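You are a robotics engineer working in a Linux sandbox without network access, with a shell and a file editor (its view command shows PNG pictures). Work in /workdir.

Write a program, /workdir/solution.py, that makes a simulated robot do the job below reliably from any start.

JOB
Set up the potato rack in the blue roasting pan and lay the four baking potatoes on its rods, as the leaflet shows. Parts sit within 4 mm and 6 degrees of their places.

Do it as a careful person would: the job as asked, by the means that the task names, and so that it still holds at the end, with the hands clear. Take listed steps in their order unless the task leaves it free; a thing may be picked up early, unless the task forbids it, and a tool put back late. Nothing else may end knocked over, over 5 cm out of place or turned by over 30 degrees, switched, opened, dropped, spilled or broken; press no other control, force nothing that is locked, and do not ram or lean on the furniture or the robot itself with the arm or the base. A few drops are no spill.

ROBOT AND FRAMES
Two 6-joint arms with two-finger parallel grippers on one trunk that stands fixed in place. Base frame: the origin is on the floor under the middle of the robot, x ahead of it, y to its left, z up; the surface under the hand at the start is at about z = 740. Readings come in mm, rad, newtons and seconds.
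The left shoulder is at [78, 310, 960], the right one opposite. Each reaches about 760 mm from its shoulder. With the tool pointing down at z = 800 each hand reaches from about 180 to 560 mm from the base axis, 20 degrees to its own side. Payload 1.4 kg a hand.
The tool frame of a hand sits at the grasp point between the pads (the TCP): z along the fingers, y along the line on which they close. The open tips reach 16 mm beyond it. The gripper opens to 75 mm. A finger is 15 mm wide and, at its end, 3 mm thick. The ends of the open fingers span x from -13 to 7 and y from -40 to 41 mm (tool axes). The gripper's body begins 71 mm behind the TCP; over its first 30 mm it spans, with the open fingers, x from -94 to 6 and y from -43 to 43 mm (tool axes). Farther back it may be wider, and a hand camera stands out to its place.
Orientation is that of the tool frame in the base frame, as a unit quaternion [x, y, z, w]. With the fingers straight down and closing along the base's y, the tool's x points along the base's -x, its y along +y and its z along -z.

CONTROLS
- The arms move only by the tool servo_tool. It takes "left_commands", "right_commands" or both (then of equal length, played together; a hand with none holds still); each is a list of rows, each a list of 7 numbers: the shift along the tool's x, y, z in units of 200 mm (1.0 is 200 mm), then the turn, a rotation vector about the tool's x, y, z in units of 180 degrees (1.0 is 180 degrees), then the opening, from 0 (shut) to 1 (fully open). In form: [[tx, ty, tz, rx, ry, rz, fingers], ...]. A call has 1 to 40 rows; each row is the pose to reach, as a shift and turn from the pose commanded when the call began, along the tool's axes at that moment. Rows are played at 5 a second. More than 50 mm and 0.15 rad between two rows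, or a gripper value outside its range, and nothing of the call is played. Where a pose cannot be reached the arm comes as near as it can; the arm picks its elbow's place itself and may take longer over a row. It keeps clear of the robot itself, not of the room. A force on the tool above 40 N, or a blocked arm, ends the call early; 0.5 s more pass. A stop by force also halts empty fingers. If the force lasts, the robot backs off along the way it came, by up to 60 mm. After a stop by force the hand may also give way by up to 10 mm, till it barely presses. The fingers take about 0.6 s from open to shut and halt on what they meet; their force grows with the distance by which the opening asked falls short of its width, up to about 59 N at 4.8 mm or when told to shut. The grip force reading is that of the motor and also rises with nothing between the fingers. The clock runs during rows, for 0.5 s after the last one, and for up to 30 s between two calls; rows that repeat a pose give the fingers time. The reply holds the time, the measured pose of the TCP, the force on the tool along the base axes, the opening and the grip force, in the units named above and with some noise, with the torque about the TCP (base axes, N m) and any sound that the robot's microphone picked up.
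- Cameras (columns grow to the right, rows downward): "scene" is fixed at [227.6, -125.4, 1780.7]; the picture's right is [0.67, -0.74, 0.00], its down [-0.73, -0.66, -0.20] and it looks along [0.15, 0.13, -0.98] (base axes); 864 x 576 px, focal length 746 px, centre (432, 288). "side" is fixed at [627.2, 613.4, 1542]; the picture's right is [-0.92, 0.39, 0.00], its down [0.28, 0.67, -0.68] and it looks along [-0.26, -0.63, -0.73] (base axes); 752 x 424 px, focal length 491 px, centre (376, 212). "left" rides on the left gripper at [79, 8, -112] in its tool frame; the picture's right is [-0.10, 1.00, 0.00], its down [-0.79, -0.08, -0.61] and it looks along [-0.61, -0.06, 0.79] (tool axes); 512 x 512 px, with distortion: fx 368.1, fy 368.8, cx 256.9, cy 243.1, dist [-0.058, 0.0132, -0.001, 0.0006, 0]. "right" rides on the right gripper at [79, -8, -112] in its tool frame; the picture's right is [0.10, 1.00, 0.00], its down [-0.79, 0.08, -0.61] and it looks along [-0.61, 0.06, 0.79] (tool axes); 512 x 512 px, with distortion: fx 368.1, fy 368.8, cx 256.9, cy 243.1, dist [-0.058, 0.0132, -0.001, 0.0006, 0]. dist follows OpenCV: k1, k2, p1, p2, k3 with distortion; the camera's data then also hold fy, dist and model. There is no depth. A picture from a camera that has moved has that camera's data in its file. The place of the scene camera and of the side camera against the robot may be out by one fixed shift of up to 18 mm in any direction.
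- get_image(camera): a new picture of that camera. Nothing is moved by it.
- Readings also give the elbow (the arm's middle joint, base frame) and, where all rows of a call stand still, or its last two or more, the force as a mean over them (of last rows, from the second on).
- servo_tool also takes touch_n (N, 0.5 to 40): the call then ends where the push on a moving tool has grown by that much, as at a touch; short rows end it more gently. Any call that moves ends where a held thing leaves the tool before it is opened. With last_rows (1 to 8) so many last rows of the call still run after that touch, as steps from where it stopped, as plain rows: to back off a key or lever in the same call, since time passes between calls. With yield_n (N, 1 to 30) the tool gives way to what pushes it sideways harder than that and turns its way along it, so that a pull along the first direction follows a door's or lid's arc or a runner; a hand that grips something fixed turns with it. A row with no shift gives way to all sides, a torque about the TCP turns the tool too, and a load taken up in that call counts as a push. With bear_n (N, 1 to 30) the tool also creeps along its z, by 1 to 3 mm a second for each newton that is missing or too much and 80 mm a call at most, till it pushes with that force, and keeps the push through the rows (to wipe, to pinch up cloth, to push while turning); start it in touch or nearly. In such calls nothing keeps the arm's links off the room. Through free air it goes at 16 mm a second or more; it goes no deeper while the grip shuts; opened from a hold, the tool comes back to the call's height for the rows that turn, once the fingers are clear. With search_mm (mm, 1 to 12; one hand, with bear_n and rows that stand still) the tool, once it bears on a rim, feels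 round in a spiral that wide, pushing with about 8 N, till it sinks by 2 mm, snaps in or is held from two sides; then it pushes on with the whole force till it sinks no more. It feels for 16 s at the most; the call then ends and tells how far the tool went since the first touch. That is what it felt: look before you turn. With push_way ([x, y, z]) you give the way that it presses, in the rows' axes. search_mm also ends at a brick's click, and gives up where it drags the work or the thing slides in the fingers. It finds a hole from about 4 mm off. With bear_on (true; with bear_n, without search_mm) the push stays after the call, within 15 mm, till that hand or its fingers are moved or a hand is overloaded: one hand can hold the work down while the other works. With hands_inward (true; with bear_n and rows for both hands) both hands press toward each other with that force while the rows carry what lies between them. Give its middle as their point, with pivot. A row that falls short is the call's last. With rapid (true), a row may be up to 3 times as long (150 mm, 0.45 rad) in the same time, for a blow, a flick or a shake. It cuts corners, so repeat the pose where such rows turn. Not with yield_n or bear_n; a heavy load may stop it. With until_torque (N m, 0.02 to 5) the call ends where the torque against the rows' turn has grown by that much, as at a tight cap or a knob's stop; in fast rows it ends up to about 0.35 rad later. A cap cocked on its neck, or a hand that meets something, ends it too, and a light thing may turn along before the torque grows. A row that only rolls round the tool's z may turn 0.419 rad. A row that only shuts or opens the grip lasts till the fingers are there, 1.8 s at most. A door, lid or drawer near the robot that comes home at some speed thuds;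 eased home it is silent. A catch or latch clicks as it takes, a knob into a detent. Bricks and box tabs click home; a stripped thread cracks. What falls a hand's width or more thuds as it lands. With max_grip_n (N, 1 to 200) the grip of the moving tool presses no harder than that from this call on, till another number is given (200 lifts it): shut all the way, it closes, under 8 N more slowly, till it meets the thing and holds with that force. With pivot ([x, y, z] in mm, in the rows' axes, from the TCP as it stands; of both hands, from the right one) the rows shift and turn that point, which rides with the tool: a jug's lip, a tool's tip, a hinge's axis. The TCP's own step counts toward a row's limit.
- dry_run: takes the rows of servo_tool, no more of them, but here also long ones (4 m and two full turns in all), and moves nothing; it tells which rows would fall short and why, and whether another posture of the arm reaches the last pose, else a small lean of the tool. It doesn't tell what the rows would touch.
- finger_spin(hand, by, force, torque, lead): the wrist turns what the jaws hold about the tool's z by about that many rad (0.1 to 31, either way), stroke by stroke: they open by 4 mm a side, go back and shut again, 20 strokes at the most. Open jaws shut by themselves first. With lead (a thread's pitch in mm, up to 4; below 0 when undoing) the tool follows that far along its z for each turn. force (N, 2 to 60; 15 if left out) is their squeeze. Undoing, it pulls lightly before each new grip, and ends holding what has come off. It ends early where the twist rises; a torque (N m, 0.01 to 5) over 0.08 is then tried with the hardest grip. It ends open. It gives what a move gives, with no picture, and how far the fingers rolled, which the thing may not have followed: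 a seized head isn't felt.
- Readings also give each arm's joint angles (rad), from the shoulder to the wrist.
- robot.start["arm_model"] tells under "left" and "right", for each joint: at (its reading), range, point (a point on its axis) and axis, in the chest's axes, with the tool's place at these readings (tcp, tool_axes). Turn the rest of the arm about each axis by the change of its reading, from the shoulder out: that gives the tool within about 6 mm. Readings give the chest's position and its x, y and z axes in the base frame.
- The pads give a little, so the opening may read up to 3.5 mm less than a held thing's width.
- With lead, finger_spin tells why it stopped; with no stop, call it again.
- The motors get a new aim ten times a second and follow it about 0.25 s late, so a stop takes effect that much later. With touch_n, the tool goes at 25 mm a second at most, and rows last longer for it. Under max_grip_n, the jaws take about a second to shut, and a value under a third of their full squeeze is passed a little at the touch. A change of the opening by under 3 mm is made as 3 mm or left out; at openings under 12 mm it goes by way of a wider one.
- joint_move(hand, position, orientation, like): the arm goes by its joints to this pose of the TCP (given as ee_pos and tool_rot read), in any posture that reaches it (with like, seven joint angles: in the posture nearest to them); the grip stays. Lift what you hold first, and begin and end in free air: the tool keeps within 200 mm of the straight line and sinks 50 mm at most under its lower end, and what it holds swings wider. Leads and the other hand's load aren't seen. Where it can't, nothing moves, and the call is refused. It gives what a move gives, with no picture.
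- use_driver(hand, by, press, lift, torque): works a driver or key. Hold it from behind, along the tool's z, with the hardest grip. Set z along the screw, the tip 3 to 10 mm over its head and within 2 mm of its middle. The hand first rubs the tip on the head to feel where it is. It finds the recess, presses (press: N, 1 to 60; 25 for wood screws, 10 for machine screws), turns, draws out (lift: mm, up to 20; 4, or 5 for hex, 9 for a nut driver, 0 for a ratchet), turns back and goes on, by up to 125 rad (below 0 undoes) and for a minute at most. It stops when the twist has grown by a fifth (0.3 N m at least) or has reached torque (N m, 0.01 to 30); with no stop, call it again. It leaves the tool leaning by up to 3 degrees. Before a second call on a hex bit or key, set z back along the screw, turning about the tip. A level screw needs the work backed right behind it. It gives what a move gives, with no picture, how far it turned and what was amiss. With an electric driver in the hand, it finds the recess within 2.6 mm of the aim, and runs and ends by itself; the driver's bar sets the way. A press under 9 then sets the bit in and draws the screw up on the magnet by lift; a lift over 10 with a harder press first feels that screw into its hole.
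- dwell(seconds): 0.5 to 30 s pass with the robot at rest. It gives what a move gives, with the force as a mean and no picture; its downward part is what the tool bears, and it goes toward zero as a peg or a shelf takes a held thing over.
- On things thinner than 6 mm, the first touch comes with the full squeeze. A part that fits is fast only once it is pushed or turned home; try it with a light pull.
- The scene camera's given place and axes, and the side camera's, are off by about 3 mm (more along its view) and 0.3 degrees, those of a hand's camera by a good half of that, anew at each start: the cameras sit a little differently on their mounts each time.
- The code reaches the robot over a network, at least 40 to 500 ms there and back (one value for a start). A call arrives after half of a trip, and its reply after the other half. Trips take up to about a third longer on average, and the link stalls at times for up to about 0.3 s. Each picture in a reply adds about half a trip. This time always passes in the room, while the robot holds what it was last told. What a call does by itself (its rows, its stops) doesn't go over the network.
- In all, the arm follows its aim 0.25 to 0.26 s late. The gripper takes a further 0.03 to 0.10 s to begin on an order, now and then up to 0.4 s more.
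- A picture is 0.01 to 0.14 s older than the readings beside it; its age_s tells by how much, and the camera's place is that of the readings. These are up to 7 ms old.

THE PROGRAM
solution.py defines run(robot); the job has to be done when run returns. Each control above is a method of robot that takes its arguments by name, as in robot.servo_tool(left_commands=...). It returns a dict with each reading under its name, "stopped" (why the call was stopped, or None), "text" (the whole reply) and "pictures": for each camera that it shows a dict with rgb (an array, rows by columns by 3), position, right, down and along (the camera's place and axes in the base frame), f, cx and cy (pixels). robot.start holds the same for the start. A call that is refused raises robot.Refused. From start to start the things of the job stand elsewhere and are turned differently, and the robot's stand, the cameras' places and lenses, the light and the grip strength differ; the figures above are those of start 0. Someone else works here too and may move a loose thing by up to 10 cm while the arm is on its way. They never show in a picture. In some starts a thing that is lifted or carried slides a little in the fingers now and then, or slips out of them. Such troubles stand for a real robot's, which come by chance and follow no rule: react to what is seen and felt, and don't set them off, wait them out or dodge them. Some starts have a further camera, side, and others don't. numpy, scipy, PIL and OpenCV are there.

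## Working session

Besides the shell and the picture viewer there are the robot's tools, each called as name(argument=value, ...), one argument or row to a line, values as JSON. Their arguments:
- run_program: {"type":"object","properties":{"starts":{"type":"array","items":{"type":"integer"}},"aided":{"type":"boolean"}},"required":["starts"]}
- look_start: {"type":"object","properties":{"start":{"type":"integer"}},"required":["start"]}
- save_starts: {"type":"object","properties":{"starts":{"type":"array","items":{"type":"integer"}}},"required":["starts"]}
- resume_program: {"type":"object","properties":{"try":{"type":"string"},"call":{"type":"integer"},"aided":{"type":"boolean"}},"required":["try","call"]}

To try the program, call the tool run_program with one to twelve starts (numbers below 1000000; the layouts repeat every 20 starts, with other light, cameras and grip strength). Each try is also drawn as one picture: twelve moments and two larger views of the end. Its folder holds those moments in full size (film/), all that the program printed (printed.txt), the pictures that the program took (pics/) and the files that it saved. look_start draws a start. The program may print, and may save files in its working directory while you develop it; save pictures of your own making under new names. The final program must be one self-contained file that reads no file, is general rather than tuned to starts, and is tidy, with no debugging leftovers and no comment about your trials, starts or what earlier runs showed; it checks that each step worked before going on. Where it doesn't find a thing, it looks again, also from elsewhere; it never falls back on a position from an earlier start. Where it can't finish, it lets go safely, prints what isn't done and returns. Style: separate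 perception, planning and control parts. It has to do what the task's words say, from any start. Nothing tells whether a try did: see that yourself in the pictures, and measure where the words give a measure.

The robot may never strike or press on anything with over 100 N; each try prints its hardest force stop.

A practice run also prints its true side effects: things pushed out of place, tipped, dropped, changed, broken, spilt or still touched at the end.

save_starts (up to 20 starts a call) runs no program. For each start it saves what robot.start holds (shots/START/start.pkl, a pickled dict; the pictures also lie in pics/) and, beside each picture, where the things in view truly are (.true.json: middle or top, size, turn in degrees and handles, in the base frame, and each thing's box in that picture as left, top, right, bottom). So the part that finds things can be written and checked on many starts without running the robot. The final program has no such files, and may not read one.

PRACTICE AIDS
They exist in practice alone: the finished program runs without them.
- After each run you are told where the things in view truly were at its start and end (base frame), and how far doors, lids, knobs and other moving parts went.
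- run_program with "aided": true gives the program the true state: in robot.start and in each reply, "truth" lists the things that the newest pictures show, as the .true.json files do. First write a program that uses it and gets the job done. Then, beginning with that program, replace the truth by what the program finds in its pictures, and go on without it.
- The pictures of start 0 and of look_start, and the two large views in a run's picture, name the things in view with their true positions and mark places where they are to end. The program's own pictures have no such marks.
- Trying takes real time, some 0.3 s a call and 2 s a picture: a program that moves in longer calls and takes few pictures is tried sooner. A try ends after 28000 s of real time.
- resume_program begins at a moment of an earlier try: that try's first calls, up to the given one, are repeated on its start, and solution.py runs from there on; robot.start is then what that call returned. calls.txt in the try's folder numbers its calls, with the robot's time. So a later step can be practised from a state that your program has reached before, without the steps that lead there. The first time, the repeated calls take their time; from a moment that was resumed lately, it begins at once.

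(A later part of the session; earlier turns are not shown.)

```bash
cd /workdir; cat src/25_things.py src/30_calib.py src/35_scene.py
```

```text
class Coloured(Convex):
    """A blue (hue 1) or brown (hue -1) thing, told from what is round it by its colour."""

    def __init__(self, vertices, hue, least):
        super().__init__(vertices)
        self.hue, self.least = hue, least

    def colour_edge(self, view, pixels, normals, reach):
        """Where the colour ends, roughly, and the profiles in which that was found."""
        offsets, colours = view.profiles(pixels, normals, reach + 5)
        tint = self.hue * blueness(gaussian_filter1d(colours, 1.0, axis=1))
        rough, _, k = peaks(-slope(tint, 1.5) * (np.abs(offsets) <= reach), offsets)
        i = np.arange(len(k))
        inner, outer = (i, np.maximum(k - 7, 0)), (i, np.minimum(k + 7, len(offsets) - 1))
        ok = (tint[inner] - tint[outer] > 0.22) & (tint[inner] > self.least) & (tint[outer] < self.least + 0.05)
        return offsets, linear(colours), np.abs(offsets - rough[:, None]) < 2.6, inner, outer, ok

    def match(self, view, pixels, normals, reach):
        offsets, light, near, inner, outer, ok = self.colour_edge(view, pixels, normals, reach)
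        own, other = light[inner], unit(light[outer])
        amount = np.einsum("ijk,ik->ij", light, own - other * (own * other).sum(1, keepdims=True))
        return peaks(-slope(amount) * near, offsets)[0], ok


class PanRim(Coloured):
    """The pan's outline where it is the rim; lower down, the glossy wall mirrors the table."""

    def edges(self, eye, spacing):
        points, tangents = super().edges(eye, spacing)
        return points[points[:, 2] > 24], tangents[points[:, 2] > 24]

    def match(self, view, pixels, normals, reach):
        offsets, light, near, _, _, ok = self.colour_edge(view, pixels, normals, reach)
        found, rise, k = peaks(slope(light[..., 0]) * near, offsets)
        before, after, beyond = (light[np.arange(len(k)), np.clip(k + n, 0, len(offsets) - 1), 0] for n in (-4, 3, 6))
        return found, ok & (rise > 1.0) & (beyond > 1.25 * before) & (beyond > 0.8 * after)


class PostTops(Shape):
    """The tops of the posts that form the pan's slots: lighter than what is round them."""

    covers = tuple(((x - 3.5, -135, 0), (x + 3.5, 135, 28.5)) for x in (-83, 83))

    def __init__(self):
        loops = []
        for sx, sy, inner in itertools.product((1, -1), (1, -1), (99.4, 113.4)):
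            (x0, x1), (y0, y1) = sorted([sx * 66.9, sx * 84]), sorted([sy * inner, sy * (inner + 7.05)])
            loops.append([(x, y, POST_TOP) for x, y in ((x0, y0), (x0, y1), (x1, y1), (x1, y0))])
        starts, ends = np.reshape(loops, (-1, 3)), np.roll(loops, -1, 1).reshape(-1, 3)
        self.starts, self.ends = starts + unit(ends - starts), ends - unit(ends - starts)

    def edges(self, eye, spacing):
        return along_lines(self.starts, self.ends, eye, 0.7 * spacing)[:2]

    def match(self, view, pixels, normals, reach):
        reach = min(reach, 5)
        offsets, colours = view.profiles(pixels, normals, reach + 2, along=1)
        light = colours.mean(2)
        _, fall, k = peaks(-slope(light) * closeness(offsets, reach), offsets)
        found, _, _ = peaks(-slope(linear(light)) * (np.abs(offsets - offsets[k, None]) < 1.6), offsets)
        return found, (fall > 2.0) & (blueness(colours[np.arange(len(k)), k]) > 0.2)


class Plate(Shape):
    """A notched plate. Its frame is at the middle of its foot, with x along it and z up."""

    def __init__(self):
        outline = [(-80, 0), (-80, 49), (-77.4, 52)]
        for x in NOTCHES:
            outline += [(x - 7.2, 52), (x - 4.6, 49), (x - 4.6, 40), (x + 4.6, 40), (x + 4.6, 49), (x + 7.2, 52)]
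        outline += [(77.4, 52), (80, 49), (80, 0)]
        self.corners = np.array([(x, 0, z) for x, z in outline], float)
        self.sides = np.roll(self.corners, -1, 0) - self.corners
        self.outward = unit(np.cross(self.sides, [0, 1, 0]))
        self.vertices = corners((-80, -2.5, 0), (80, 2.5, 52))
        limits = np.r_[-80, np.ravel([(x - 4.6, x + 4.6) for x in NOTCHES]), 80].reshape(-1, 2)
        self.covers = (((-79.7, -2.3, 0.3), (79.7, 2.3, 39.8)),) + tuple(
            ((a + 0.2, -2.3, 30), (b - 0.2, 2.3, 48.8)) for a, b in limits) + tuple(
            ((a + 2.8, -2.3, 30), (b - 2.8, 2.3, 51.8)) for a, b in limits)

    def edges(self, eye, spacing):
        shown = ((eye - self.corners) * self.outward).sum(1) > 0
        half, starts, ends = np.array([0, 2.5, 0]), [], []
        for side in (1, -1):
            which = shown | (side * eye[1] > 2.5)
            starts.append(self.corners[which] + side * half)
            ends.append(starts[-1] + self.sides[which])
        which = shown | np.roll(shown, 1)
        starts.append(self.corners[which] - 0.7 * half)
        ends.append(self.corners[which] + 0.7 * half)
        return along_lines(np.vstack(starts), np.vstack(ends), eye, 0.7 * spacing)[:2]


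class PlateEdgeOn(Plate):
    """A plate as a hand sees it from in line with it: its near end and its top."""

    def edges(self, eye, spacing):
        points, tangents = super().edges(eye, spacing)
        keep = (points[:, 0] < -79.9) | (points[:, 2] > 48.9)
        return points[keep], tangents[keep]

    def search(self, view, T, pivot, distance, turn):
        """Slides and turns the plate in its own plane till the steps of its top lie on edges."""
        points, tangents = self.edges(apply(inv(T), view.eye), 2e-3)
        points = np.unique(points[np.abs(tangents[:, 1]) > 0.9].round(2) * [1, 0, 1], axis=0)
        points = points[~np.any([behind_box(points, apply(inv(T), view.eye), *box) for box in self.covers], 0)]
        light = cv2.GaussianBlur(np.log(view.image.mean(2) + 20), (0, 0), sigmaX=1.5, sigmaY=0.7)
        strength = np.minimum(np.abs(np.gradient(light, axis=0)), 0.07) * view.free
        steps = np.arange(-distance, distance + 0.1, 0.4)
        moves = np.array([(x, 0, z) for x in steps for z in steps])
        best = (-np.inf, T)
        for angle in np.arange(-turn, turn + 0.1, 0.4):
            turned = shift(*pivot) @ pose(rot_y(angle)) @ shift(*-np.asarray(pivot, float))
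            score = view.sample(view.project(apply(T, apply(turned, points) + moves[:, None])), strength).sum(1)
            score = score * (1 - 0.004 * norm(moves, axis=1) - 0.004 * abs(angle))
            if score.max() > best[0]:
                best = (score.max(), T @ shift(*moves[score.argmax()]) @ turned)
        return best[1]


class RodShaft(Shape):
    """The shaft of a rod. The rod's frame is at its middle, with x along it."""

    covers = tuple(((x - 3, -7, -7), (x + 3, 7, 7)) for x in (-119, 119))

    def edges(self, eye, spacing):
        distance = np.hypot(eye[1], eye[2])
        angles = np.arctan2(eye[2], eye[1]) + np.array([1, -1]) * np.arccos(min(1.0, 4 / distance))
        touches = np.c_[np.zeros(2), 4 * np.cos(angles), 4 * np.sin(angles)]
        reach = np.array([[114.0, 0, 0], [-114.0, 0, 0]])
        return along_lines(touches - reach, touches + reach, eye, 1.5 * spacing)[:2]


class RodHead(Convex):
    def __init__(self, end):
        t = np.linspace(0, 2 * np.pi, 24, endpoint=False)
        super().__init__(np.vstack([np.c_[np.full(24, end * x), r * np.cos(t), r * np.sin(t)]
                                    for x, r in ((116, 6.5), (116.5, 7), (121.5, 7), (122, 6.5))]))
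        self.covers = (((-116, -4.5, -4.5), (116, 4.5, 4.5)),)

    def edges(self, eye, spacing):
        return super().edges(eye, 0.6 * spacing)


def corners(low, high):
    return np.array(list(itertools.product(*zip(low, high))), float)


def pan_vertices():
    loops = []
    for t in np.linspace(0, np.pi / 2, 4):
        c, s = 1 - np.cos(t), 1 - np.sin(t)
        for inset, z in ((2.5 * c, 28 - 2.5 * s), (1.2 + 6.4 * c, 6.4 * s)):
            for k, (sx, sy) in enumerate([(1, 1), (-1, 1), (-1, -1), (1, -1)]):
                a = (k + np.linspace(0, 1, 7)) * np.pi / 2
                loops.append(np.c_[sx * 72.6 + (12.4 - inset) * np.cos(a),
                                   sy * 122.6 + (12.4 - inset) * np.sin(a), np.full(7, z)])
    return np.vstack(loops)


def potato_vertices(count=900):
    """A potato as it lies on a table: an ellipsoid scaled by a polynomial of the direction."""
    k = np.arange(count) + 0.5
    x, turn = 1 - 2 * k / count, k * np.pi * (3 - 5 ** 0.5)
    u = np.c_[x, np.sqrt(1 - x * x) * np.cos(turn), np.sqrt(1 - x * x) * np.sin(turn)]
    powers = [(i, j, n - i - j) for n in (5, 6) for i in range(n + 1) for j in range(n + 1 - i)]
    scale = sum(c * np.prod(u ** p, axis=1) for c, p in zip(POTATO_TERMS, powers))
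    return u * scale[:, None] * [44, 27, 21]


POST_TOP = 24.3
POTATO_HEIGHT = 20.3
NOTCHES = (-55, -21, 21, 55)
HOLDER_SLOTS = (-24, 24)
REST_PLACES = (-49.5, -16.5, 16.5, 49.5)
POTATO_TERMS = (
    -0.092, 0.052, -0.285, 0.034, -0.082, 0.005, -0.030, -0.005, -0.086, -0.056, -0.028, -0.339, 0.295,
    -0.536, -0.055, 0.027, 0.063, 0.023, 0.079, 0.135, -0.033, 1.039, 0.176, 3.214, 0.169, 2.973, 0.067,
    0.978, -0.062, 0.050, 0.255, 0.018, -0.003, -0.005, 3.449, 0.352, 6.827, 0.363, 3.217, 0.341,
    -0.037, 0.241, -0.119, 4.041, -0.015, 4.143, -0.099, 0.046, 0.854)

PAN_OUTLINE = Coloured(pan_vertices(), 1, 0.25)
PAN = (PanRim(pan_vertices(), 1, 0.25), PostTops())
HOLDER = (Coloured(corners((-38, -88, 0), (38, 88, 18)), -1, 0.25).covered(
    ((x - 5, -83, 18), (x + 5, 83, 61)) for x in HOLDER_SLOTS),)
REST = (Coloured(corners((-75, -66, 0), (75, 66, 14)), -1, 0.25).covered(
    ((-125, y - 5, 17), (125, y + 5, 27)) for y in REST_PLACES),)
PLATE, PLATE_EDGE_ON = (Plate(),), (PlateEdgeOn(),)
ROD = (RodShaft(), RodHead(1), RodHead(-1))
POTATO = (Coloured(potato_vertices(), -1, 0.25),)


class TopView:
    """A picture laid flat on a level, for finding things by their colour and outline."""

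    CELL = 2.5

    def __init__(self, view, low, high, z):
        self.view, self.z = view, z
        xs, ys = (np.arange(a, b, self.CELL) for a, b in zip(low, high))
        self.places = np.stack(np.meshgrid(xs, ys, [z], indexing="ij"), -1)[:, :, 0]
        pixels = view.project(self.places)
        self.known = view.shows(pixels) & ((self.places - view.eye) @ view.pose[:3, 2] > 20)
        self.tint = blueness(view.sample(pixels, cv2.GaussianBlur(view.image, (0, 0), 0.8)))

    def footprint(self, vertices, T, size):
        """The cells that a convex thing hides, in a square of that size round its place."""
        points = apply(T, vertices)
        eye = self.view.eye if self.view.name in HANDS else T[:3, 3] + [0, 0, 1e4]
        flat = eye + (points - eye) * ((self.z - eye[2]) / np.minimum(points[:, 2] - eye[2], -1))[:, None]
        cells = ((flat - T[:3, 3])[:, 1::-1] / self.CELL + size // 2) * 16
        mask = np.zeros((size, size), np.uint8)
        return cv2.fillConvexPoly(mask, cv2.convexHull(cells.astype(np.int32)), 1, shift=4)

    def scores(self, shape, z, yaws):
        """For each cell the best agreement (up to 1) of the shape's outline there, and its yaw."""
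        colour = np.clip((shape.hue * self.tint - 0.2) / 0.08, -1, 1).astype(np.float32)
        if shape.covers:
            colour = cv2.morphologyEx(colour, cv2.MORPH_CLOSE, cv2.getStructuringElement(cv2.MORPH_ELLIPSE, (7, 7)))
        colour *= self.known
        size = 2 * int(np.abs(shape.vertices[:, :2]).max() * 1.3 / self.CELL + 16) + 1
        middle, brush = self.places.mean((0, 1)), cv2.getStructuringElement(cv2.MORPH_ELLIPSE, (9, 9))
        best, best_yaw = np.full(colour.shape, -1.0), np.zeros(colour.shape)
        for yaw in yaws:
            T = flat_pose(middle[0], middle[1], z, yaw)
            body = self.footprint(shape.vertices, T, size)
            inner, outer = body - cv2.erode(body, brush), cv2.dilate(body, brush) - body
            kernel = (inner / max(inner.sum(), 1) - outer / max(outer.sum(), 1)).astype(np.float32) / 2
            score = cv2.filter2D(colour, -1, kernel, borderType=cv2.BORDER_CONSTANT)
            best_yaw[score > best] = yaw
            best = np.maximum(best, score)
        return best, best_yaw

    def search(self, shape, z, yaws, count=1, apart=50.0, allowed=None):
        """The best places of a shape, as (score, pose), no nearer to each other than `apart`."""
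        score, yaw = self.scores(shape, z, yaws)
        if allowed is not None:
            score[~allowed(self.places)] = -1
        found = []
        for _ in range(count):
            cell = np.unravel_index(score.argmax(), score.shape)
            found.append((score[cell], flat_pose(*self.places[cell][:2], z, yaw[cell])))
            score[norm(self.places - self.places[cell], axis=2) < apart] = -1
        return found


def adjoint(T):
    """Carries a small motion of a frame over to the frame T that rides on it."""
    R, (x, y, z) = T[:3, :3].T, T[:3, 3]
    return np.block([[R, -R @ np.array([[0, -z, y], [z, 0, -x], [-y, x, 0]])], [np.zeros((3, 3)), R]])


class Calibration:
    """Where the hands and cameras truly are, worked out from sightings of things on the table.

    Each arm has an offset and some play in every joint, and its camera sits a little off on its
    mount. The unknowns are these, the table's height, and x, y and yaw of each mark (a thing
    that stood still while it was sighted).
    """

    SCATTER = 0.09 * DEG
    ARM_PRIOR = np.r_[np.zeros(12), np.array([0.15, 0.05, 0.04, 0.04, 0.06, 0.07]) * DEG]
    ARM_SIGMA = np.r_[np.full(6, 2.0 * DEG), spread(1.5, 1.5, 1.5, 0.2, 0.2, 0.2), np.full(6, 0.04 * DEG)]
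    TABLE = 36

    def __init__(self, chains):
        self.chains = chains
        self.prior = np.r_[self.ARM_PRIOR, self.ARM_PRIOR, 0.0]
        self.sigma = np.r_[self.ARM_SIGMA, self.ARM_SIGMA, 2.0]
        self.values = self.prior.copy()
        self.covariance = np.diag(self.sigma ** 2)
        self.sightings = []

    @property
    def table(self):
        return TABLE_Z + self.values[self.TABLE]

    def offsets(self, hand):
        return self.values[18 * HANDS.index(hand):][:6]

    def mount_error(self, hand):
        return from_twist(self.values[18 * HANDS.index(hand) + 6:][:6])

    def play(self, hand):
        return self.values[18 * HANDS.index(hand) + 12:][:6]

    def angles(self, hand, readings, slack):
        """The true joint angles; slack tells to which side (-1 to 1) each joint's play is taken up."""
        return readings + self.offsets(hand) - self.play(hand) * slack

    def tool(self, view):
        return self.chains[view.name].forward(self.angles(view.name, view.joints, view.slack))

    def camera(self, view):
        return self.tool(view) @ view.mount @ self.mount_error(view.name)

    def new_mark(self, T, doubt):
        """Adds a mark believed at T, give or take so many mm, and returns its handle."""
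        start = [T[0, 3], T[1, 3], heading(T) * DEG]
        sigma = [doubt, doubt, doubt / 200]
        self.prior, self.values = np.r_[self.prior, start], np.r_[self.values, start]
        self.sigma = np.r_[self.sigma, sigma]
        self.covariance = block_diag(self.covariance, np.diag(np.square(sigma)))
        return len(self.values) - 3

    def mark(self, k):
        return flat_pose(*self.values[k:k + 2], self.table, self.values[k + 2] / DEG)

    def _model(self, view, k):
        """How the mark's place in the camera changes with the unknowns, and the noise in it."""
        at, arm = self.mark(k), 18 * HANDS.index(view.name)
        joints = self.chains[view.name].jacobian(view.joints + self.offsets(view.name), at)
        J = np.zeros((6, len(self.values)))
        J[:, arm:arm + 6], J[:, arm + 12:arm + 18] = -joints, joints * view.slack
        J[:, arm + 6:arm + 12] = -adjoint(inv(self.camera(view)) @ at)
        J[:3, k:k + 2], J[5, k + 2], J[2, self.TABLE] = at[:2, :3].T, 1, 1
        return J, joints @ joints.T * self.SCATTER ** 2 + np.diag(spread(0.4, 0.4, 0.4, 0.08, 0.08, 0.08) ** 2)

    def doubt(self, view, k):
        """The covariance of where a mark will be found by a view."""
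        J, noise = self._model(view, k)
        return J @ self.covariance @ J.T + noise

    def add(self, view, k, fit):
        self.sightings.append((view, k, inv(view.pose) @ fit.measured, inv(fit.information + 1e-9 * np.eye(6))))
        self.solve()

    def solve(self):
        """Updates the unknowns, and returns how badly each sighting agrees with them."""
        for _ in range(3):
            information = np.diag(self.sigma ** -2.0)
            pull, misses = (self.prior - self.values) / self.sigma ** 2, []
            for view, k, seen, covariance in self.sightings:
                J, noise = self._model(view, k)
                miss = to_twist(inv(self.mark(k)) @ self.camera(view) @ seen)
                weight = inv(covariance + noise)
                misses.append(np.sqrt(abs(miss @ weight @ miss)))
                weight = weight * min(1.0, 3.5 / misses[-1])
                information, pull = information + J.T @ weight @ J, pull + J.T @ weight @ miss
            self.covariance = inv(information)
            self.values = self.values + self.covariance @ pull
        return np.array(misses)


class Landmark:
    """A thing that stands flat on the table, followed from picture to picture."""

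    def __init__(self, outline, shapes, calibration, T):
        self.outline, self.shapes, self.calibration = outline, shapes, calibration
        self.mark = calibration.new_mark(T, 12.0)

    @property
    def pose(self):
        return self.calibration.mark(self.mark)

    def touched(self, doubt=1.5):
        """Allows for the thing having been nudged."""
        self.mark = self.calibration.new_mark(self.pose, doubt)

    def moved_to(self, T):
        self.mark = self.calibration.new_mark(T, 8.0)

    def sight(self, view, covers=()):
        """Fits the thing in a view near where it was, and lets the calibration learn from that.

        Returns its pose as this view has it, or None if it isn't there.
        """
        view.pose = self.calibration.camera(view)
        doubt = self.calibration.doubt(view, self.mark)
        shapes = [shape.covered(covers) for shape in self.shapes]
        starts, least = [self.pose], (35, 0.55)
        if np.sqrt(doubt[0, 0] + doubt[1, 1]) > 8:
            offsets = np.random.default_rng(0).multivariate_normal(np.zeros(6), doubt / 3, 6)
            starts += [self._search(view, 60, 9)] + [self.pose @ from_twist(offset) for offset in offsets]
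            starts = [fit_shape([self.outline.covered(covers)], [view], self.pose, doubt, (30, 24, 16, 10, 6), T).pose
                      for T in starts]
            least = (55, 0.7)
        fit = max((fit_shape(shapes, [view], self.pose, 2 * doubt, (10, 6, 4, 3, 2), T) for T in starts),
                  key=lambda fit: fit.count)
        miss = to_twist(inv(self.pose) @ fit.pose)
        if not fit.good(*least) or miss @ np.linalg.solve(doubt, miss) > 40:
            return None
        self.calibration.add(view, self.mark, fit)
        return self.calibration.camera(view) @ inv(view.pose) @ fit.pose

    def find_again(self, view, covers=()):
        """Looks for the thing in a wider area, in case it has been moved."""
        view.pose = self.calibration.camera(view)
        start, doubt = self._search(view, 130, 45), spread(10, 10, 2, 0.4, 0.4, 5)
        T = fit_shape([self.outline.covered(covers)], [view], start, doubt, (24, 16, 10, 6)).pose
        fit = fit_shape([shape.covered(covers) for shape in self.shapes], [view], start, doubt, (10, 6, 4, 3, 2), T)
        if not fit.good(60, 0.7):
            return None
        self.mark = self.calibration.new_mark(fit.pose, 4.0)
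        return self.sight(view, covers)

    def _search(self, view, distance, turn):
        T = self.pose
        top = TopView(view, T[:2, 3] - distance - 160, T[:2, 3] + distance + 160, T[2, 3] + 16)
        return top.search(self.outline, T[2, 3], heading(T) + np.arange(-turn, turn + 1, 3),
                          allowed=lambda places: norm(places[..., :2] - T[:2, 3], axis=-1) < distance)[0][1]


def survey(view):
    """The rough places of all things in a picture from above; None for what isn't seen."""
    top = TopView(view, (200, -640), (800, 580), TABLE_Z + 18)
    taken, found = [], {}

    def free(places):
        clear = np.ones(places.shape[:2], bool)
        for T, half_x, half_y in taken:
            local = apply(inv(T), places)
            clear &= (np.abs(local[..., 0]) > half_x + 15) | (np.abs(local[..., 1]) > half_y + 15)
        return clear

    for name, shapes in (("pan", PAN), ("rest", REST), ("holder", HOLDER)):
        score, T = top.search(shapes[0], TABLE_Z, range(-90, 90, 3), allowed=free)[0]
        found[name] = T if score > 0.56 else None
        if found[name] is not None:
            taken.append((T, *shapes[0].vertices.max(0)[:2]))
    places = top.search(POTATO[0], TABLE_Z + POTATO_HEIGHT, range(-90, 90, 10), 4, allowed=free)
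    found["potatoes"] = [T for score, T in places if score > 0.65]
    return found
```

```bash
cd /workdir; cat src/40_plan.py src/50_arm.py
```

```text
# ======================================================================================
# PLANNING
# ======================================================================================

def grasp(pitch, roll, point):
    """The tool's pose in a thing's frame: closing across it, with the camera on its -x side."""
    return pose(rot_x(roll) @ rot_y(-pitch) @ DOWN, point)


def lifted(T, height):
    return shift(0, 0, height) @ T


def aim_camera(mount, target, yaw, pitch, distance, row_angle):
    """The tool's pose that puts a target so far from the camera, and so many degrees up the picture."""
    R = rot_z(yaw) @ rot_y(-pitch) @ DOWN
    sight = apply(mount, distance * np.array([0, -np.sin(row_angle * DEG), np.cos(row_angle * DEG)]))
    return pose(R, np.asarray(target, float) - R @ sight)


def hand_balls(opening):
    """The hand as balls in the tool's frame: x, y, z and radius."""
    balls = [(85, 0, -122, 24), (45, 0, -130, 22), (-44, 0, -135, 42), (-44, 0, -185, 42)]
    for side in (1, -1):
        y = opening / 2
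        balls += [(2, side * (y + 1.5), 13, 4), (-2, side * (y + 3), 0, 7), (-6, side * (y + 6), -18, 11),
                  (-12, side * (y + 10), -42, 17), (-36, side * (y + 10), -55, 15),
                  (-12, side * max(28, y + 12), -82, 20), (-74, side * max(28, y + 12), -88, 20)]
    return np.array(balls, float)


def box_balls(low, high, radius):
    """A long thing as a row of balls along its x."""
    xs = np.linspace(low[0] + radius, high[0] - radius, int((high[0] - low[0]) / 14) + 1)
    zs = np.unique([low[2] + radius, high[2] - radius])
    return np.array([(x, 0, z, radius) for x in xs for z in zs], float)


def moved_balls(T, balls):
    return np.c_[apply(T, balls[:, :3]), balls[:, 3]]


class Room:
    """What the arms have to keep clear of: the table and a set of named boxes."""

    def __init__(self):
        self.boxes = {}

    def put(self, name, T, low, high):
        self.boxes[name] = (inv(T), (np.asarray(low) + high) / 2, (np.asarray(high) - low) / 2)

    def drop(self, name):
        self.boxes.pop(name, None)

    def clearance(self, balls, ignore=()):
        least = (balls[:, 2] - balls[:, 3]).min() - TABLE_Z
        for name, (to_box, middle, half) in self.boxes.items():
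            if name not in ignore:
                beyond = np.abs(apply(to_box, balls[:, :3]) - middle) - half
                gaps = norm(np.maximum(beyond, 0), axis=1) + np.minimum(beyond.max(1), 0) - balls[:, 3]
                least = min(least, gaps.min())
        return least


class Planner:
    """Postures and paths for one arm, in its true joint angles."""

    SEED = np.array([0.0, 0.8, 1.2, 0.6, 1.57, 0.0])

    def __init__(self, hand, calibration, room):
        self.hand, self.calibration, self.room = hand, calibration, room
        self.chain = calibration.chains[hand]
        self.load = np.zeros((0, 4))
        self.opening = 75.0
        self.other_arm = np.zeros((0, 4))

    def angles(self, T, margin=0.07, seed=None):
        """The angles for a pose, or None unless it is well within reach."""
        if seed is None:
            seed = self.SEED + [np.arctan2(T[1, 3] - 310 * SIDE[self.hand], T[0, 3] - 78), 0, 0, 0, 0, 0]
        q = self.chain.inverse(T, seed)
        if q is None:
            return None
        readings = q - self.calibration.offsets(self.hand)
        room = min((readings - self.chain.range[:, 0]).min(), (self.chain.range[:, 1] - readings).min())
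        return q if room > margin and readings[2] > 0.38 + margin else None

    def balls(self, q):
        """The arm, the hand and what it holds, as balls in the base frame."""
        T, joints, _ = self.chain.frames(q)
        forearm = [np.r_[joints[2] + (joints[3] - joints[2]) * t, 42] for t in (0, 0.33, 0.67, 1)]
        return np.vstack([moved_balls(T, np.vstack([hand_balls(self.opening), self.load])), forearm])

    def clearance(self, q, ignore=()):
        balls = self.balls(q)
        least = self.room.clearance(balls, ignore)
        trunk = np.hypot(np.maximum(balls[:, 0] - 130, 0), np.maximum(np.abs(balls[:, 1]) - 150, 0))
        least = min(least, (trunk - balls[:, 3]).min())
        if len(self.other_arm):
            gaps = norm(balls[:, None, :3] - self.other_arm[:, :3], axis=2) - balls[:, 3:] - self.other_arm[:, 3]
            least = min(least, gaps.min() - 20)
        return least

    def first_free(self, poses, gap, ignore=()):
        """The first of some poses that is within reach and has that much room round it."""
        for T in poses:
            q = self.angles(T)
            if q is not None and self.clearance(q, ignore) >= gap:
                return T
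        return None

    def between(self, a, b, step):
        """Angles on the way from a to b, about `step` mm apart at the tool."""
        A, B = self.chain.forward(a), self.chain.forward(b)
        length = max(norm(B[:3, 3] - A[:3, 3]), 300 * norm(rotvec(inv(A) @ B)), 300 * np.abs(b - a).max())
        count = max(1, int(np.ceil(length / step)))
        return [a + (b - a) * k / count for k in range(1, count + 1)]

    def straight(self, q, T, step):
        """Angles that take the tool along a straight line; None if that leaves the arm's reach."""
        A, path = self.chain.forward(q), []
        way = to_twist(inv(A) @ T)
        count = max(1, int(np.ceil(max(norm(way[:3]), 300 * norm(way[3:])) / step)))
        for k in range(1, count + 1):
            q = self.angles(A @ from_twist(way * k / count), 0.01, q)
            if q is None:
                return None
            path.append(q)
        return path

    def route(self, q, T, gap=15.0):
        """Waypoints to a pose that keep clear of everything; None if there are none."""
        goal = self.angles(T, 0.02)
        if goal is None:
            return None
        A, ends = self.chain.forward(q), (self.clearance(q), self.clearance(goal))
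        detours = [(0, 0), (25, 0), (50, 0), (40, 50), (85, 0), (80, 60), (130, 40), (110, 130)]
        leave = [self._detour(A, q, *d) for d in detours]
        enter = [self._detour(T, goal, *d) for d in detours]
        for i, j in sorted(itertools.product(range(len(detours)), repeat=2), key=lambda p: (max(p), sum(p))):
            if leave[i] is None or enter[j] is None:
                continue
            waypoints = [q] + [leave[i]] * (i > 0) + [enter[j]] * (j > 0) + [goal]
            path = [p for a, b in zip(waypoints, waypoints[1:]) for p in self.between(a, b, 15)]
            if all(self.clearance(p) >= min(gap, ends[0] - 2 + 2 * k, ends[1] - 2 + 2 * (len(path) - 1 - k))
                   for k, p in enumerate(path)):
                return waypoints[1:]
        return None

    def _detour(self, T, q, up, back):
        inward = unit([78 - T[0, 3], 310 * SIDE[self.hand] - T[1, 3], 0])
        return self.angles(shift(*(back * inward + [0, 0, up])) @ T, 0.03, q)


# ======================================================================================
# CONTROL
# ======================================================================================

class Trouble(Exception):
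    """A step didn't go as planned."""


class Dropped(Trouble):
    """What the hand held has left it."""


class Arm:
    """Drives one arm by its joints, allowing for their friction and play."""

    LAG = np.array([0.22, 0.95, 0.45, 0.42, 0.35, 0.35]) * DEG
    SCATTER = np.array([0.08, 0.2, 0.25, 0.22, 0.14, 0.14]) * DEG

    def __init__(self, robot, hand, calibration, room):
        self.robot, self.hand, self.calibration = robot, hand, calibration
        self.chain, self.plan = calibration.chains[hand], Planner(hand, calibration, room)
        self.other = self.held = None
        self.slack, self.droop, self.push = np.zeros(6), np.zeros(6), np.zeros(6)
        self.reply = robot.start
        self.readings = self._read(robot.start)
        self.aim = self.readings.copy()
        self.grip = 1.0
        self.mounts = [inv(self.chain.forward(self.readings)) @ View(hand, robot.start["pictures"][hand]).given]

    # ---- what the arm knows of itself

    @property
    def angles(self):
        return self.calibration.angles(self.hand, self.readings, self.slack)

    @property
    def tool(self):
        return self.chain.forward(self.angles)

    @property
    def opening(self):
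        return self.reply[self.hand + "_gripper_width"]

    @property
    def mount(self):
        first = self.mounts[0]
        return first @ from_twist(np.median([to_twist(inv(first) @ m) for m in self.mounts], axis=0))

    def _read(self, reply):
        """The joint readings, made finer by the reading of the tool's place."""
        q = np.array(reply[self.hand + "_joint angles"])[Chain.JOINTS]
        place = self.chain.forward(q)[:3, 3]
        J = self.chain.jacobian(q, shift(*place))[:3]
        miss = np.array(reply[self.hand + "_ee_pos"]) - place
        return q + J.T @ np.linalg.solve(J @ J.T + 250 ** 2 * np.eye(3), miss)

    def _moved_to(self, readings):
        play = np.maximum(self.calibration.play(self.hand), 0.03 * DEG)
        self.slack = np.clip(self.slack + (readings - self.readings) / play, -1, 1)
        self.readings = readings

    def look(self):
        view = View(self.hand, self.robot.get_image(camera=self.hand)["pictures"][self.hand])
        if len(self.mounts) < 25:
            self.mounts.append(inv(self.chain.forward(self.readings)) @ view.given)
        readings = self.chain.inverse(view.given @ inv(self.mount), self.readings)
        if readings is not None:
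            self._moved_to(readings)
        view.ride(self.readings, self.slack, self.mount, self.opening)
        view.pose = self.calibration.camera(view)
        return view

    def hold(self, held, balls=np.zeros((0, 4))):
        """Notes the pose of a part in the tool's frame, or with None that the hand is empty."""
        self.held = held
        self.plan.load = balls if held is None else moved_balls(held, balls)

    # ---- moves

    def _play(self, aims, **options):
        """Sends joint aims as rows, in as many calls as that takes."""
        for k in range(0, len(aims), 40):
            origin, part = inv(self.chain.forward(self.aim)), aims[k:k + 40]
            twists = [to_twist(origin @ self.chain.forward(aim)) for aim in part]
            rows = [[*(t[:3] / 200).tolist(), *(t[3:] / np.pi).tolist(), float(self.grip)] for t in twists]
            self.reply = self.robot.servo_tool(**{self.hand + "_commands": rows}, **options)
            self.aim = part[-1]
            if self.reply["stopped"] or "as far as the arm can" in self.reply["text"]:
                self._moved_to(self._read(self.reply))
                self.aim = self.readings.copy()
                raise Trouble("the move ended early: %s" % (self.reply["stopped"] or self.reply["text"]))

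    def follow(self, path, learn=True):
        """Goes through a list of true joint angles, each aim leading its joint by the joint's lag."""
        offsets, play = self.calibration.offsets(self.hand), self.calibration.play(self.hand)
        at, way, turned_at, aims = self.angles, np.zeros(6), self.readings, []
        for q in path:
            moves = np.abs(q - at) > 0.04 * DEG
            turned_at = np.where(moves & (np.sign(q - at) * way < 0), at - offsets + play * way, turned_at)
            way, at = np.where(moves, np.sign(q - at), way), np.where(moves, q, at)
            wanted = np.where(way != 0, at - offsets + play * way, self.readings)
            aims.append(wanted + self.droop + self.LAG * way + self.push * (self.push * way > 0))
        self._play(self._within_limits(aims) + [aims[-1]])
        self._moved_to(turned_at)
        self._moved_to(self._read(self.reply))
        if learn:
            went = (self.readings - turned_at) * way > 0.08 * DEG
            gain = np.interp(self.readings[2], [45 * DEG, 65 * DEG], [0.1, 0.35])
            self.droop += gain * went * (self.aim - self.readings - self.droop - self.LAG * way)
            self.push = (~went) * way * (np.abs(self.push) * (self.push * way > 0) + 0.12 * DEG)

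    def _within_limits(self, aims):
        """The same aims, with more in between wherever two lie too far apart for one row."""
        rows = [self.aim]
        for aim in aims:
            way = to_twist(inv(self.chain.forward(rows[-1])) @ self.chain.forward(aim))
            count = int(max(norm(way[:3]) / 45, norm(way[3:]) / 0.135)) + 1
            rows += [rows[-1] + (aim - rows[-1]) * k / count for k in range(1, count + 1)]
        return rows[1:]

    def travel(self, T, step=36.0):
        """Goes to a pose by a way that is clear of everything."""
        self.plan.other_arm = self.other.plan.balls(self.other.angles)
        waypoints = self.plan.route(self.angles, T)
        if waypoints is None:
            raise Trouble("no free way for the %s arm" % self.hand)
        path = [q for a, b in zip([self.angles] + waypoints, waypoints) for q in self.plan.between(a, b, step)]
        before = path[-2] if len(path) > 1 else self.angles
        self.follow(path[:-1] + [before + (path[-1] - before) * t for t in (0.6, 0.9, 1.0)])

    def line(self, T, step=12.0, learn=True):
        path = self.plan.straight(self.angles, T, step)
        if path is None:
            raise Trouble("the %s arm can't reach there" % self.hand)
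        self.follow(path, learn)

    def miss(self, point, goal, tolerance, hover=None):
        """How far a frame on the tool is from its goal, in tolerances, and how each joint changes that.

        A frame that is to hover above the goal is judged where the shoulder's turn will sink it to.
        """
        frame = self.tool @ point
        error, J = to_twist(inv(frame) @ goal), self.chain.jacobian(self.angles, frame)
        if hover is not None:
            up = goal[:3, 2] @ frame[:3, :3]
            height, climb = -up @ error[:3], up @ J[:3]
            error, J = error + J[:, 1] * height / climb[1], J - np.outer(J[:, 1], climb) / climb[1]
            error[2], J[2] = hover - height, climb
        return error / tolerance, J / tolerance[:, None]

    def settle(self, point, goal, tolerance, hover=None, tries=6):
        """Nudges the joints that do most good until a frame on the tool is near enough its goal."""
        for _ in range(tries):
            error, J = self.miss(point, goal, tolerance, hover)
            if np.abs(error).max() < 1:
                return True
            best = (np.inf, None)
            for used in itertools.product((0, 1), repeat=6):
                A = J * used
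                change = np.linalg.solve(A.T @ A + np.eye(6) / (3 * DEG) ** 2, A.T @ error)
                cost = norm(error - A @ change) ** 2 + norm(A * self.SCATTER) ** 2 + norm(change / (3 * DEG)) ** 2
                if any(used) and cost < best[0]:
                    best = (cost, change)
            self.follow([self.angles + best[1]])
        return np.abs(self.miss(point, goal, tolerance, hover)[0]).max() < 1

    def sink(self, point, depth, press=0.0):
        """Lowers a frame on the tool by the shoulder alone, so that no other joint can jump.

        The shoulder's aim goes on by `press` mm. Returns how far the frame has come down.
        """
        frame = self.tool @ point
        rate = frame[2, :3] @ self.chain.jacobian(self.angles, frame)[:3, 1]
        turn = np.array([0, -(depth + press) / rate, 0, 0, 0, 0])
        count = 3 + int((depth + press) / 4)
        self.follow([self.angles + turn * t for t in np.linspace(1 / count, 1, count)], learn=False)
        return frame[2, 3] - (self.tool @ point)[2, 3]

    def fingers(self, opening, force=None):
        """Opens or shuts the fingers where the hand is."""
        self.grip, self.plan.opening = opening / 75, opening
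        self._play([self.readings + self.droop] * 2, **({"max_grip_n": force} if force else {}))
        self._moved_to(self._read(self.reply))
```

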